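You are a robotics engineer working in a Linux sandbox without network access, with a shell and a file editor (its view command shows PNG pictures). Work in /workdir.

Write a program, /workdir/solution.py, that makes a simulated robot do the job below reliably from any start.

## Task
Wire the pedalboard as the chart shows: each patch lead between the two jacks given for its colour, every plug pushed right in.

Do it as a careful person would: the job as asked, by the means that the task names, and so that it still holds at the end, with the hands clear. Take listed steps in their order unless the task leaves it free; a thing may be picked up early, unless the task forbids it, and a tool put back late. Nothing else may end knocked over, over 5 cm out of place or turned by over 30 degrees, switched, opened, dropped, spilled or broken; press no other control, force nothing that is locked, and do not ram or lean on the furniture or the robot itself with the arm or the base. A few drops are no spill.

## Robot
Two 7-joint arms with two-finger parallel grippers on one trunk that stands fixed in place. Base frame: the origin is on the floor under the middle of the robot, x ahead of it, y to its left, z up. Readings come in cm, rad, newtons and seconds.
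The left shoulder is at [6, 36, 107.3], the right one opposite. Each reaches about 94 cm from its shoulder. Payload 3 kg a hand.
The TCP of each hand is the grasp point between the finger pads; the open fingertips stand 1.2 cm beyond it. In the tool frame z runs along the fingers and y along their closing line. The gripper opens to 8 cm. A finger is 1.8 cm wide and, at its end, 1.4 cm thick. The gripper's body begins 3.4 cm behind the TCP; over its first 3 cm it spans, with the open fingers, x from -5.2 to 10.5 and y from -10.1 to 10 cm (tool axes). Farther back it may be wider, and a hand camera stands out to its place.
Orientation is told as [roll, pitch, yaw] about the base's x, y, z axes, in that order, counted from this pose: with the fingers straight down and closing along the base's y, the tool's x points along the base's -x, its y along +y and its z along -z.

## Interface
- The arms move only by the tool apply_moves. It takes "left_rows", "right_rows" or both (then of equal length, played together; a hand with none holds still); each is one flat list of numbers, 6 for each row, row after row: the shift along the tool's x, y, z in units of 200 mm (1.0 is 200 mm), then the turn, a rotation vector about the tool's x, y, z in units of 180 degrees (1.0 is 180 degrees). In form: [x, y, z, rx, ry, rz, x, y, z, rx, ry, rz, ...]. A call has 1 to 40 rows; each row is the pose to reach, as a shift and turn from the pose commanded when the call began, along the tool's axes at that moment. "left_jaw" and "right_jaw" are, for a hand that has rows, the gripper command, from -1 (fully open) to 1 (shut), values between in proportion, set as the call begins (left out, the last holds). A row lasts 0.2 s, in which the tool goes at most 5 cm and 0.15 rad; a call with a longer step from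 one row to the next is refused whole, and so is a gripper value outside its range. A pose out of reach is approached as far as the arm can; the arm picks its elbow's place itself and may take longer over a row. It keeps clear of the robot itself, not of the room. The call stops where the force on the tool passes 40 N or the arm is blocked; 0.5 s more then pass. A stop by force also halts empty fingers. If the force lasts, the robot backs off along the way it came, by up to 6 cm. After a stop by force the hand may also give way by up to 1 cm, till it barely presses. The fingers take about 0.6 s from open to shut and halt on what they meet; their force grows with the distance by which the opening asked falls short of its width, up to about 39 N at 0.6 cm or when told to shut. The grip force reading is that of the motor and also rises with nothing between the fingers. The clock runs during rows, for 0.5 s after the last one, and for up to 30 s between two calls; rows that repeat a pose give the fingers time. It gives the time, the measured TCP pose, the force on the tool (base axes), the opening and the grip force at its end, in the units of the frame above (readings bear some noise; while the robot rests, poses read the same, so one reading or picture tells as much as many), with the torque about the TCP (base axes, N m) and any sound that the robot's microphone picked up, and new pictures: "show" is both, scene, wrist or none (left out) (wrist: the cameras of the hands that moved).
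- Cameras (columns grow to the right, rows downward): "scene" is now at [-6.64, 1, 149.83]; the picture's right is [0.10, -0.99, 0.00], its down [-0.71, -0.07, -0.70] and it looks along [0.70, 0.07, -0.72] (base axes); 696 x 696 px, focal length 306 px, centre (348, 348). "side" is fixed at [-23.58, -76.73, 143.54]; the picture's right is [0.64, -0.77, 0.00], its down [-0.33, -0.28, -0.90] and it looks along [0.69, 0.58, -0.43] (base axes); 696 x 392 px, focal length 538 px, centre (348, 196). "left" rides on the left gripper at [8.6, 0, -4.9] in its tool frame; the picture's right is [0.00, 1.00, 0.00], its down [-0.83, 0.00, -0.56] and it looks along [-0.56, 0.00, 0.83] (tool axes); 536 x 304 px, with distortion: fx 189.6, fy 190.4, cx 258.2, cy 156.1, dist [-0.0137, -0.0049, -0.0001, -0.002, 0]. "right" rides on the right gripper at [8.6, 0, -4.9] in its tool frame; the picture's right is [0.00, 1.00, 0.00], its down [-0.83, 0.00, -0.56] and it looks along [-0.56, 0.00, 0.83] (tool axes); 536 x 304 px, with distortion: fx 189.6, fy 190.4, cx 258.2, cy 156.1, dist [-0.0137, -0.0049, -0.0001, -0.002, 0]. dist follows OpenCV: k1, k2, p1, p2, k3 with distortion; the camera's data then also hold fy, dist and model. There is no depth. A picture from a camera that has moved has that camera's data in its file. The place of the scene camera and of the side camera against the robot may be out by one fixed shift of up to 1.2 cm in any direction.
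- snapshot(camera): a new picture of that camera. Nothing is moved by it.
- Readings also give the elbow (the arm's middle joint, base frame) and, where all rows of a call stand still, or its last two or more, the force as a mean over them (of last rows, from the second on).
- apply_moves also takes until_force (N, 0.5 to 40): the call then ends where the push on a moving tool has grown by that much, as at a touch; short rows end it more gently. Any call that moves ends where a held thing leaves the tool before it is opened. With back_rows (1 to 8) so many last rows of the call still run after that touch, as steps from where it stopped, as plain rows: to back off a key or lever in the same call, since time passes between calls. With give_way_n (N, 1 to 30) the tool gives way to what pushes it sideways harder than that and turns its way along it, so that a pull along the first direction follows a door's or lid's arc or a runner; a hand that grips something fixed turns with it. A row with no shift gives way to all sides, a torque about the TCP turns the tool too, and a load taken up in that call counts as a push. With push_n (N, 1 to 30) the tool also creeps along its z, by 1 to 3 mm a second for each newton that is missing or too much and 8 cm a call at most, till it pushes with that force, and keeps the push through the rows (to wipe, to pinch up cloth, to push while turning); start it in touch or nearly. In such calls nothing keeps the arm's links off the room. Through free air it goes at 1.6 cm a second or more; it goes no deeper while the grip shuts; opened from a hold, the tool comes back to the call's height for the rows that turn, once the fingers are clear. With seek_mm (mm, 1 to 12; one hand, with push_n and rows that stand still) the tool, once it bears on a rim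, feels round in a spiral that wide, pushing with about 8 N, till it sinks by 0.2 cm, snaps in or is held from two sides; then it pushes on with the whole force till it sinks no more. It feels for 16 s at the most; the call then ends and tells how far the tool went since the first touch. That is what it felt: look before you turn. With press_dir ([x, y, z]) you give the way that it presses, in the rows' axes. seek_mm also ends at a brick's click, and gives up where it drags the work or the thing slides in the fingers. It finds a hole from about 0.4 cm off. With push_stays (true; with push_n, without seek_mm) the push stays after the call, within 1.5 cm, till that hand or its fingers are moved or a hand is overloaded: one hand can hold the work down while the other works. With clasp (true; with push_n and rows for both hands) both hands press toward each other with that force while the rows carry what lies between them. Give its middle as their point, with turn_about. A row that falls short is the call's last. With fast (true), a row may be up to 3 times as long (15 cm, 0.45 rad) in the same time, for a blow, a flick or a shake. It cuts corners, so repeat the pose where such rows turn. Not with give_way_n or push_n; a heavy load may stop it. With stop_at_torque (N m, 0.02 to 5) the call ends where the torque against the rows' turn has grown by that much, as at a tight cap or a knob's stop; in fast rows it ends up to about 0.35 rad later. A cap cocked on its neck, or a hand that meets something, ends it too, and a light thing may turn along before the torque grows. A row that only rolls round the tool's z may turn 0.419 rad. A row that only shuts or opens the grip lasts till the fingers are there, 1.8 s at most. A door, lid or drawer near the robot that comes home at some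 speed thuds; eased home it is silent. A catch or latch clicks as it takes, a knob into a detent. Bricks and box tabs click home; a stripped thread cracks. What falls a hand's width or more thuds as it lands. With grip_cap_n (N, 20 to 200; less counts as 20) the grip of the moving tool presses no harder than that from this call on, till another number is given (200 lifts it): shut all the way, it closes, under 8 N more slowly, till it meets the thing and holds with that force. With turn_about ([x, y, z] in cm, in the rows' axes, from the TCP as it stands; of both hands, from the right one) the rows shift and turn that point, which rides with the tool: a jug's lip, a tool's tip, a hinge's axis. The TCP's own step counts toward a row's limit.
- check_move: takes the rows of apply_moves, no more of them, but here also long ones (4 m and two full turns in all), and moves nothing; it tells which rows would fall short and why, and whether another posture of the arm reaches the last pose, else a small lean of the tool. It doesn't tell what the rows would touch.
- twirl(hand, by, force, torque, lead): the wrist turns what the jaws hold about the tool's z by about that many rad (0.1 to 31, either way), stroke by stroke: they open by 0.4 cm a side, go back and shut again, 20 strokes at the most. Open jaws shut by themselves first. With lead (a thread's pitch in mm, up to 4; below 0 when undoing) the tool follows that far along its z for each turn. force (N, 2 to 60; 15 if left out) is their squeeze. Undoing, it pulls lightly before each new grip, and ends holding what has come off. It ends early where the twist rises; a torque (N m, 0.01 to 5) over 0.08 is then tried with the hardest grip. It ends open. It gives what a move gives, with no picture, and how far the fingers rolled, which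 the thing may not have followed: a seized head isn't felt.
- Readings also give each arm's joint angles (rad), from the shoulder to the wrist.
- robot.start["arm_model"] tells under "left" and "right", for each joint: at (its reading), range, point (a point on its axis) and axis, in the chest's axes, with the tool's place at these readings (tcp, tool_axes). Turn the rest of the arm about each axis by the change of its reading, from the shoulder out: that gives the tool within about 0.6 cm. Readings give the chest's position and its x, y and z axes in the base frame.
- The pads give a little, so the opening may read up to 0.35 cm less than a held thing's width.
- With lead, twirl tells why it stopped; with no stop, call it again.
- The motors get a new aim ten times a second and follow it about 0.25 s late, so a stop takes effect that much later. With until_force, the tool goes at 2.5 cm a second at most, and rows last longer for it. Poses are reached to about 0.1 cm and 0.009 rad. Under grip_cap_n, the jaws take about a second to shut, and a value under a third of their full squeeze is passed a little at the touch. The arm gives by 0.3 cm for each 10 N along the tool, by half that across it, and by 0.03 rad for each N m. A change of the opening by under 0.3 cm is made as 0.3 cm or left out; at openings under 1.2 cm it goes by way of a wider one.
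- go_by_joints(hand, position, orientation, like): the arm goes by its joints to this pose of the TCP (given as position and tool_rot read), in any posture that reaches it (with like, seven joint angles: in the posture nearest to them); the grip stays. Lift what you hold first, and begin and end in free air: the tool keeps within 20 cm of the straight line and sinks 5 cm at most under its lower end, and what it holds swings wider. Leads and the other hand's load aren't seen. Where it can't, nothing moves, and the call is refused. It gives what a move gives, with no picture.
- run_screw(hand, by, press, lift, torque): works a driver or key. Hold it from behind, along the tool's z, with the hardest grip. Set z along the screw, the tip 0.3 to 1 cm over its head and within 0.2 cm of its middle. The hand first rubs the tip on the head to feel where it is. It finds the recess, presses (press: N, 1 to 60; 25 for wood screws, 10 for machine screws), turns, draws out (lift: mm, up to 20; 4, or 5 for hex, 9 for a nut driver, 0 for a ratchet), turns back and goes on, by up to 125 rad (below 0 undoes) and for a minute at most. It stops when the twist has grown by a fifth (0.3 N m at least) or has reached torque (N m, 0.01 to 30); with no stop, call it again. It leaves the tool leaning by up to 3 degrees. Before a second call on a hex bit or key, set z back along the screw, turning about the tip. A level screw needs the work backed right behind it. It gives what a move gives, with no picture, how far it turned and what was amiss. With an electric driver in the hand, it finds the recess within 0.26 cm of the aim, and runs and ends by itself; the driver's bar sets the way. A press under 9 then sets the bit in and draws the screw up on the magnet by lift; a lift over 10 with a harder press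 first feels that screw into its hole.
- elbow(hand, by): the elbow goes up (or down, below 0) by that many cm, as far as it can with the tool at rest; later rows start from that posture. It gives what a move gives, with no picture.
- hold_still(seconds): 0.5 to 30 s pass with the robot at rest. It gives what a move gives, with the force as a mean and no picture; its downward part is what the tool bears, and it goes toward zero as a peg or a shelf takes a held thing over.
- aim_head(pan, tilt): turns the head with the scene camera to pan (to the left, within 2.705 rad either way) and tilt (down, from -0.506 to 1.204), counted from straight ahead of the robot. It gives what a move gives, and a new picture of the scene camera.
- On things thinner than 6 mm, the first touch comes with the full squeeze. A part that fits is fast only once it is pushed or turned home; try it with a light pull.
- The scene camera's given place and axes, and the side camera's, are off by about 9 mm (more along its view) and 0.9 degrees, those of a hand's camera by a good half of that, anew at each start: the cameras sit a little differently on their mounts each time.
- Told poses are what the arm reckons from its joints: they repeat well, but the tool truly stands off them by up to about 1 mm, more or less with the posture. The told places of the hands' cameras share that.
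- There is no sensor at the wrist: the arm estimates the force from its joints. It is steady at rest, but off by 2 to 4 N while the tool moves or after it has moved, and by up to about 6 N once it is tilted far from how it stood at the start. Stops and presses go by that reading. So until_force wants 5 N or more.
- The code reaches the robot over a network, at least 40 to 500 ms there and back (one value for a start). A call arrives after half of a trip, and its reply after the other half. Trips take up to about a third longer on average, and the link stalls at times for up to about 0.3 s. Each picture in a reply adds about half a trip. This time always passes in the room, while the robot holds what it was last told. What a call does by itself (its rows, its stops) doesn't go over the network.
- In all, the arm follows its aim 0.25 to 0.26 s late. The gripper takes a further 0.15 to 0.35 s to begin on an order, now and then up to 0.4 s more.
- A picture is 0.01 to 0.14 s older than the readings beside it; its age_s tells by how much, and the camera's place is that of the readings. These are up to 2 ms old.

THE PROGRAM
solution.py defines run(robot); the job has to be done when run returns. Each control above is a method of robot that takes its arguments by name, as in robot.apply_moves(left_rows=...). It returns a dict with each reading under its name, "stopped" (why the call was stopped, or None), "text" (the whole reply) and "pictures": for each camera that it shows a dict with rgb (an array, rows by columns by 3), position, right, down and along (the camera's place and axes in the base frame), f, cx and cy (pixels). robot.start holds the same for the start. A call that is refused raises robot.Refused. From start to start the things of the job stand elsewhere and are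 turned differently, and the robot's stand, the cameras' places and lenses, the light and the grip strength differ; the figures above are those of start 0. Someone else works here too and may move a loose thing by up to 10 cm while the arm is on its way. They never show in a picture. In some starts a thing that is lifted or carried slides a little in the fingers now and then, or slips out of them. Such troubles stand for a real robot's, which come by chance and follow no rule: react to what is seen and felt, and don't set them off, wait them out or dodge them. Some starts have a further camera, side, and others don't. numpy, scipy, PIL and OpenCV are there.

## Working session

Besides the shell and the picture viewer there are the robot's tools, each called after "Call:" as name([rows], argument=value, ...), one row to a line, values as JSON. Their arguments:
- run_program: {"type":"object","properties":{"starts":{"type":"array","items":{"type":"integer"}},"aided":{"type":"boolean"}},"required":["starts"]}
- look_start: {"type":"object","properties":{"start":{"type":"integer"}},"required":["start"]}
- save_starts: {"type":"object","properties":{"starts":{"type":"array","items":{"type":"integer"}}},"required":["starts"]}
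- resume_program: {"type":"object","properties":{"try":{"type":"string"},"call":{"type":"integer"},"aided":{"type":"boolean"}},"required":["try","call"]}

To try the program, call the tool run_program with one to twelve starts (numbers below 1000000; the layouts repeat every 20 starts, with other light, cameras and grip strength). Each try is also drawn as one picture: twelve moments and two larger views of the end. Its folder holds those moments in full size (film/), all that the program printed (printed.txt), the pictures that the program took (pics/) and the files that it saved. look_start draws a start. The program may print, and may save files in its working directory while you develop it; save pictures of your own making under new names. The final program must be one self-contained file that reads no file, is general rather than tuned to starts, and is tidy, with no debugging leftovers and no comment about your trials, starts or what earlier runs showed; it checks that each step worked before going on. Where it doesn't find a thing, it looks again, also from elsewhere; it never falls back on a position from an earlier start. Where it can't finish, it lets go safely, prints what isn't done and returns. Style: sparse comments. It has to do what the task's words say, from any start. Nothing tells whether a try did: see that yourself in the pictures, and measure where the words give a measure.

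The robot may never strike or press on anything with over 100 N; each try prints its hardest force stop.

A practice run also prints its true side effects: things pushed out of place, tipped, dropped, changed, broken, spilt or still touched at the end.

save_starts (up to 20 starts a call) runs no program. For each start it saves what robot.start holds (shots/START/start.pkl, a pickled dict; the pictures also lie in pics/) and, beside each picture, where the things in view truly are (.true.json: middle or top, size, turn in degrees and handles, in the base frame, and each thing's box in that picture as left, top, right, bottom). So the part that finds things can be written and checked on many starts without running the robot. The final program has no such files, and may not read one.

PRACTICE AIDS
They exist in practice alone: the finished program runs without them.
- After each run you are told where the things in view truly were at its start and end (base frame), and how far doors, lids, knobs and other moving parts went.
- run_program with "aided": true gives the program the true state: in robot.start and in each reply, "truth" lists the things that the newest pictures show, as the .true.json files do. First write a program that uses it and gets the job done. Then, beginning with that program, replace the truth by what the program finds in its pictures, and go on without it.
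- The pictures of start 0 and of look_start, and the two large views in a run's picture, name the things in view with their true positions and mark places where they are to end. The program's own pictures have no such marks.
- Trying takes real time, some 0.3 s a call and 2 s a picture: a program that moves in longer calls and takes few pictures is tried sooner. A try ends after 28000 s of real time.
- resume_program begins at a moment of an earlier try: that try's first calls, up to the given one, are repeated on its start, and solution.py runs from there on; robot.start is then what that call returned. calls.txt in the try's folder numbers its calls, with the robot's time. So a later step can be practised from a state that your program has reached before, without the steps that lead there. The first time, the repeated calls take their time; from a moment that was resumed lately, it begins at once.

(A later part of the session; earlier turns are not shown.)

View /workdir/v/e1.png

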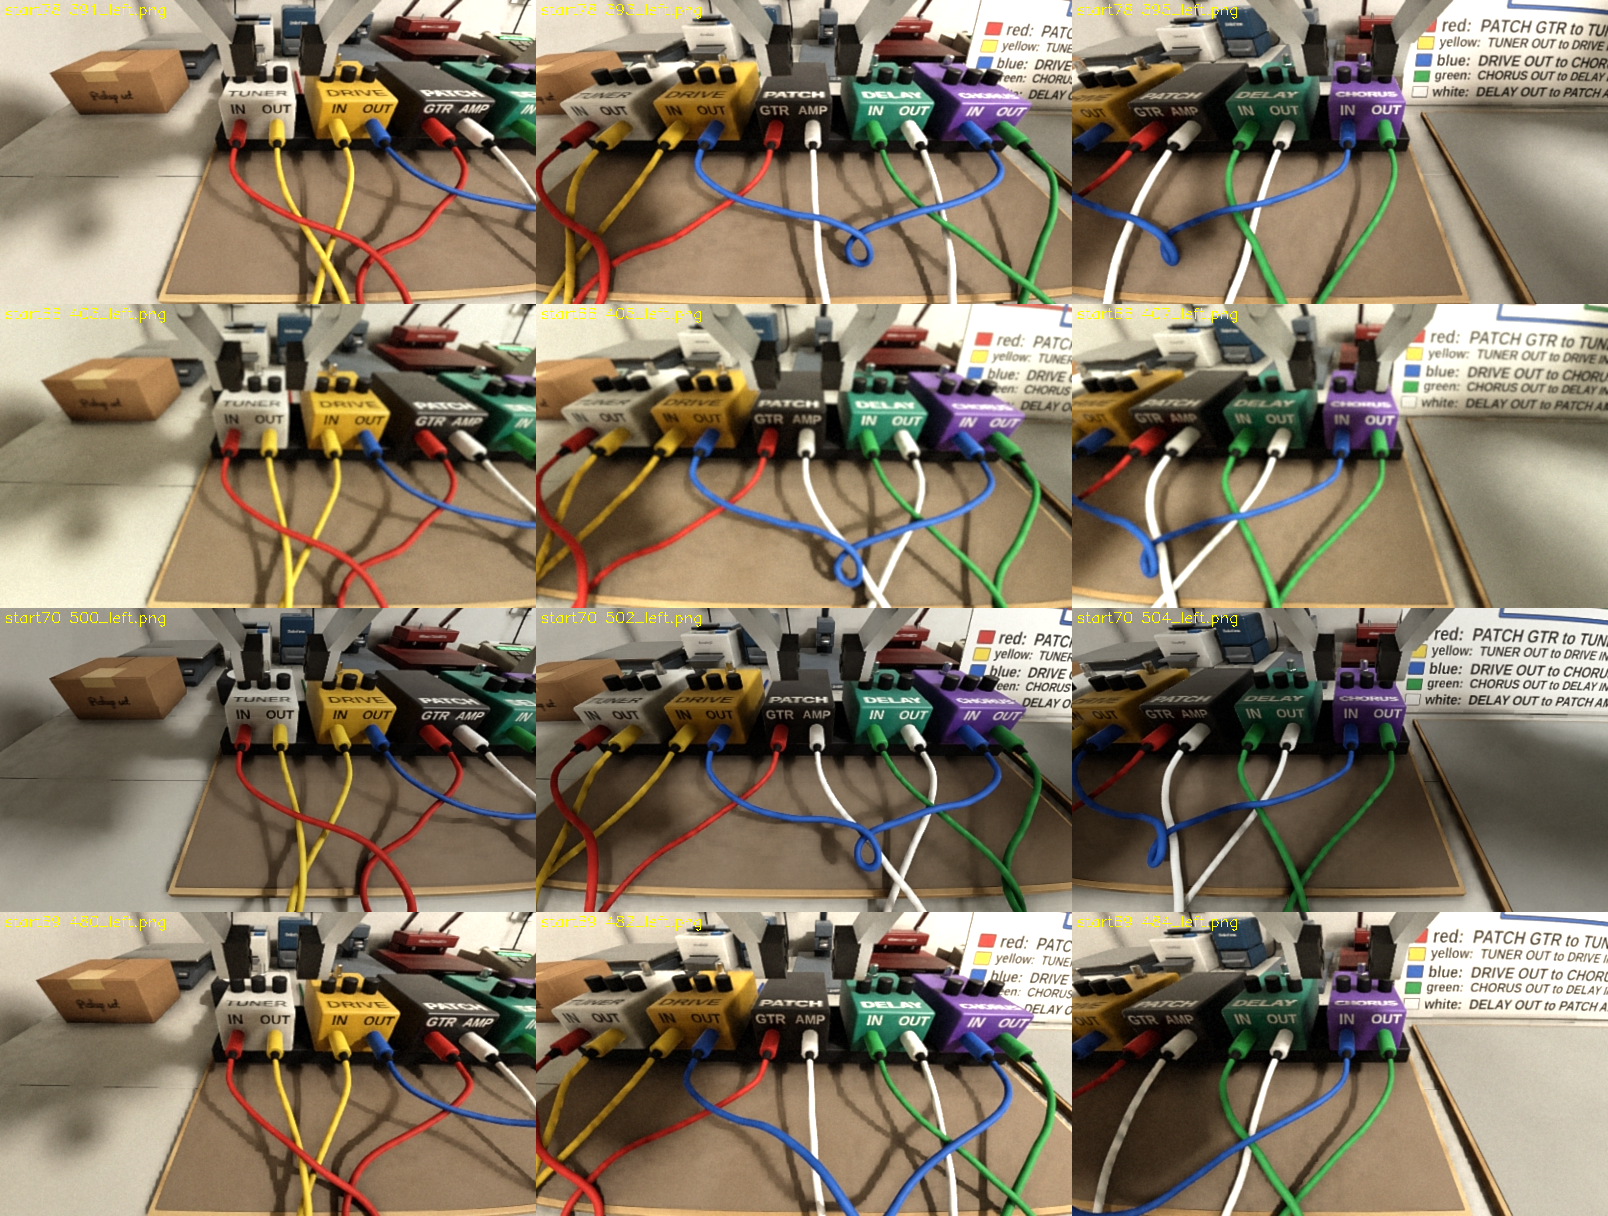

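View /workdir/v/e2.png

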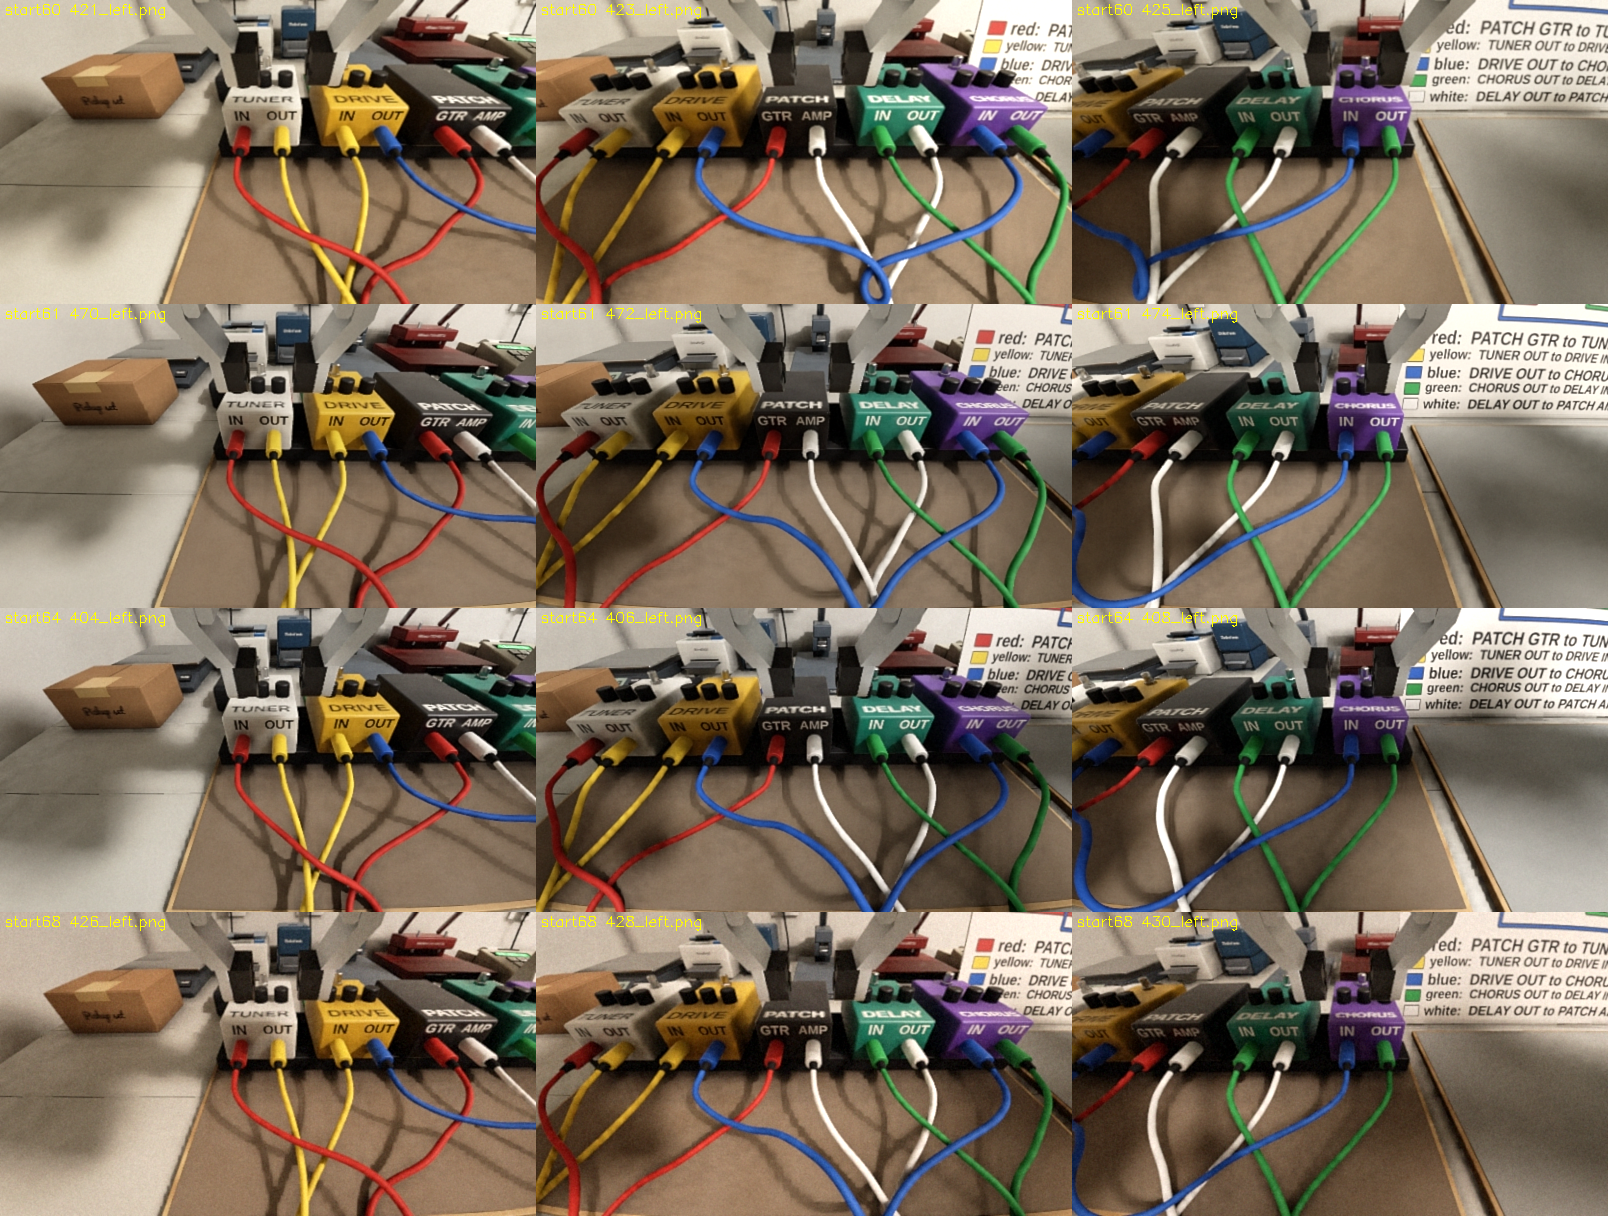

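View /workdir/v/e3.png

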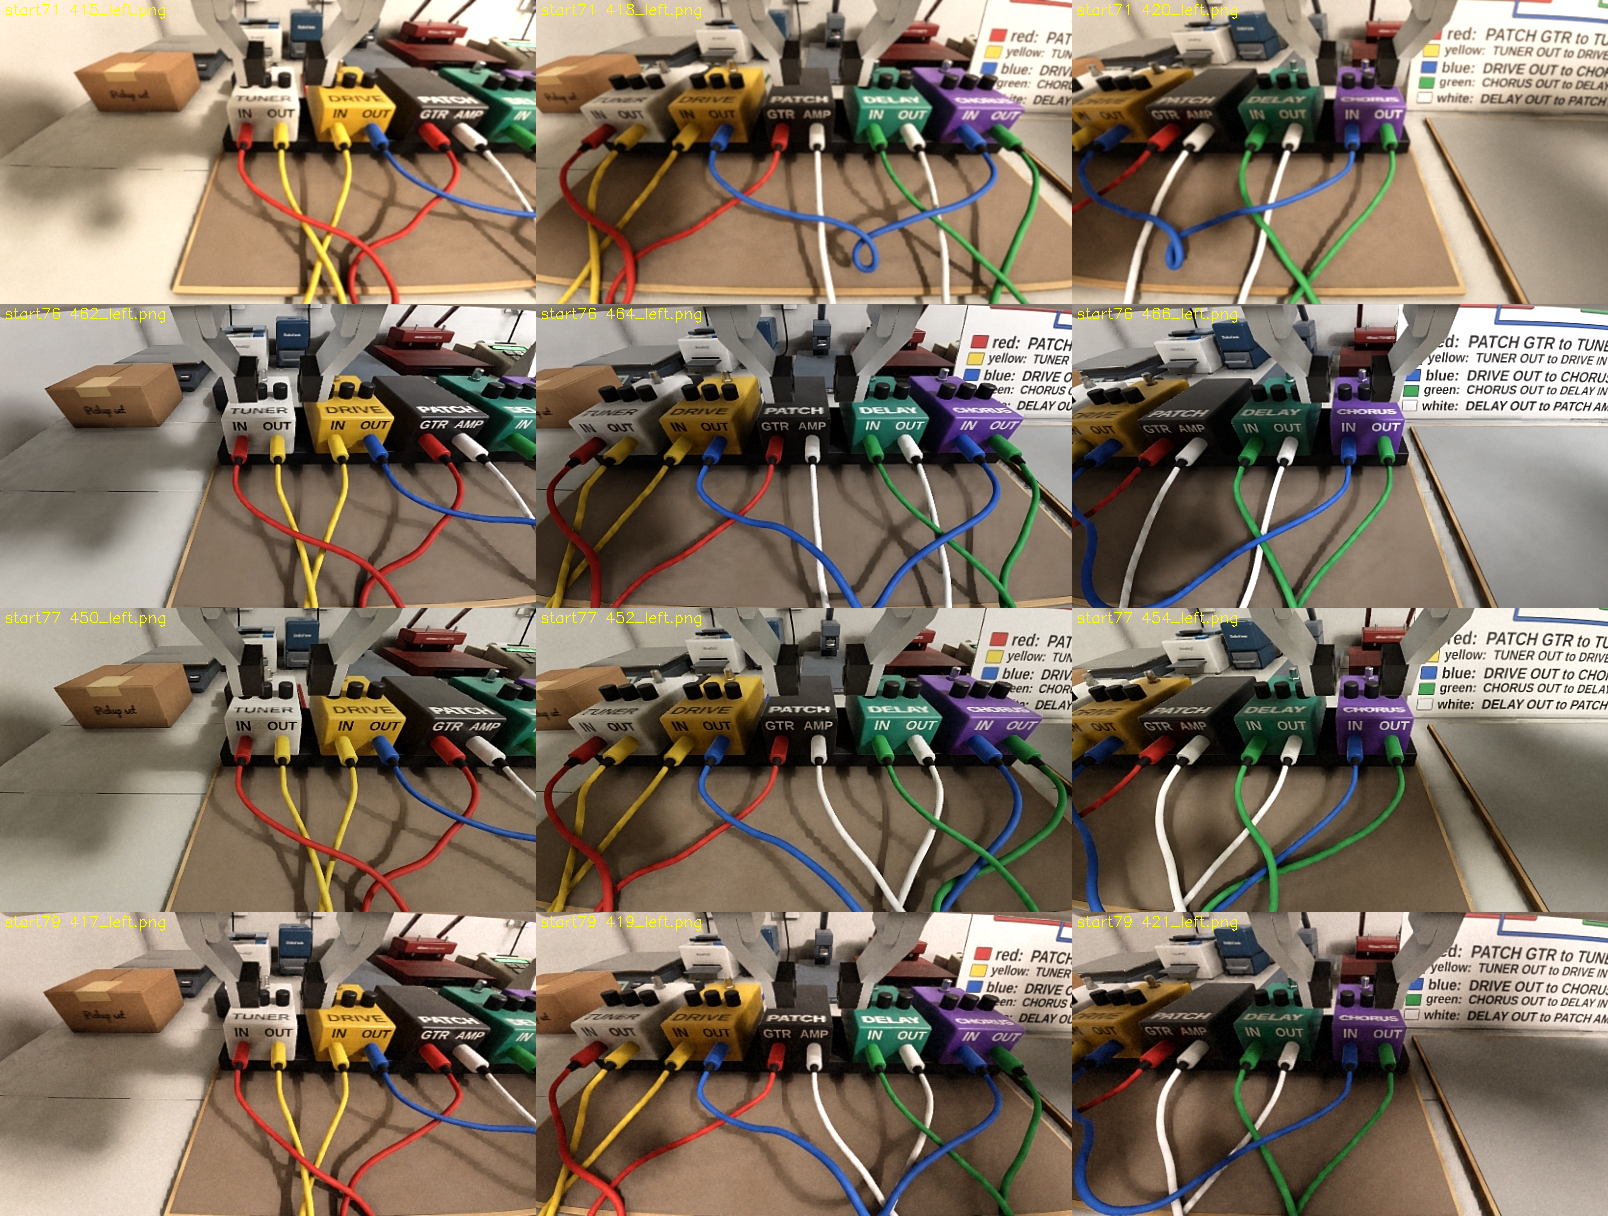

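```bash
cd /workdir && cmp solution.py runs/031_start78/solution.py && echo same; grep -nE "open\(|pickle|DBG|#D|truth|imread|np\.load|import os" solution.py; python3 dev/lint.py final; for s in 61 70 69; do echo $s; awk '{t=$2; if (NR>1 && t-p>9) print $0, t-p; p=t}' runs/031_start$s/calls.txt | head -30; done
```

```text
same
61
70
69
```

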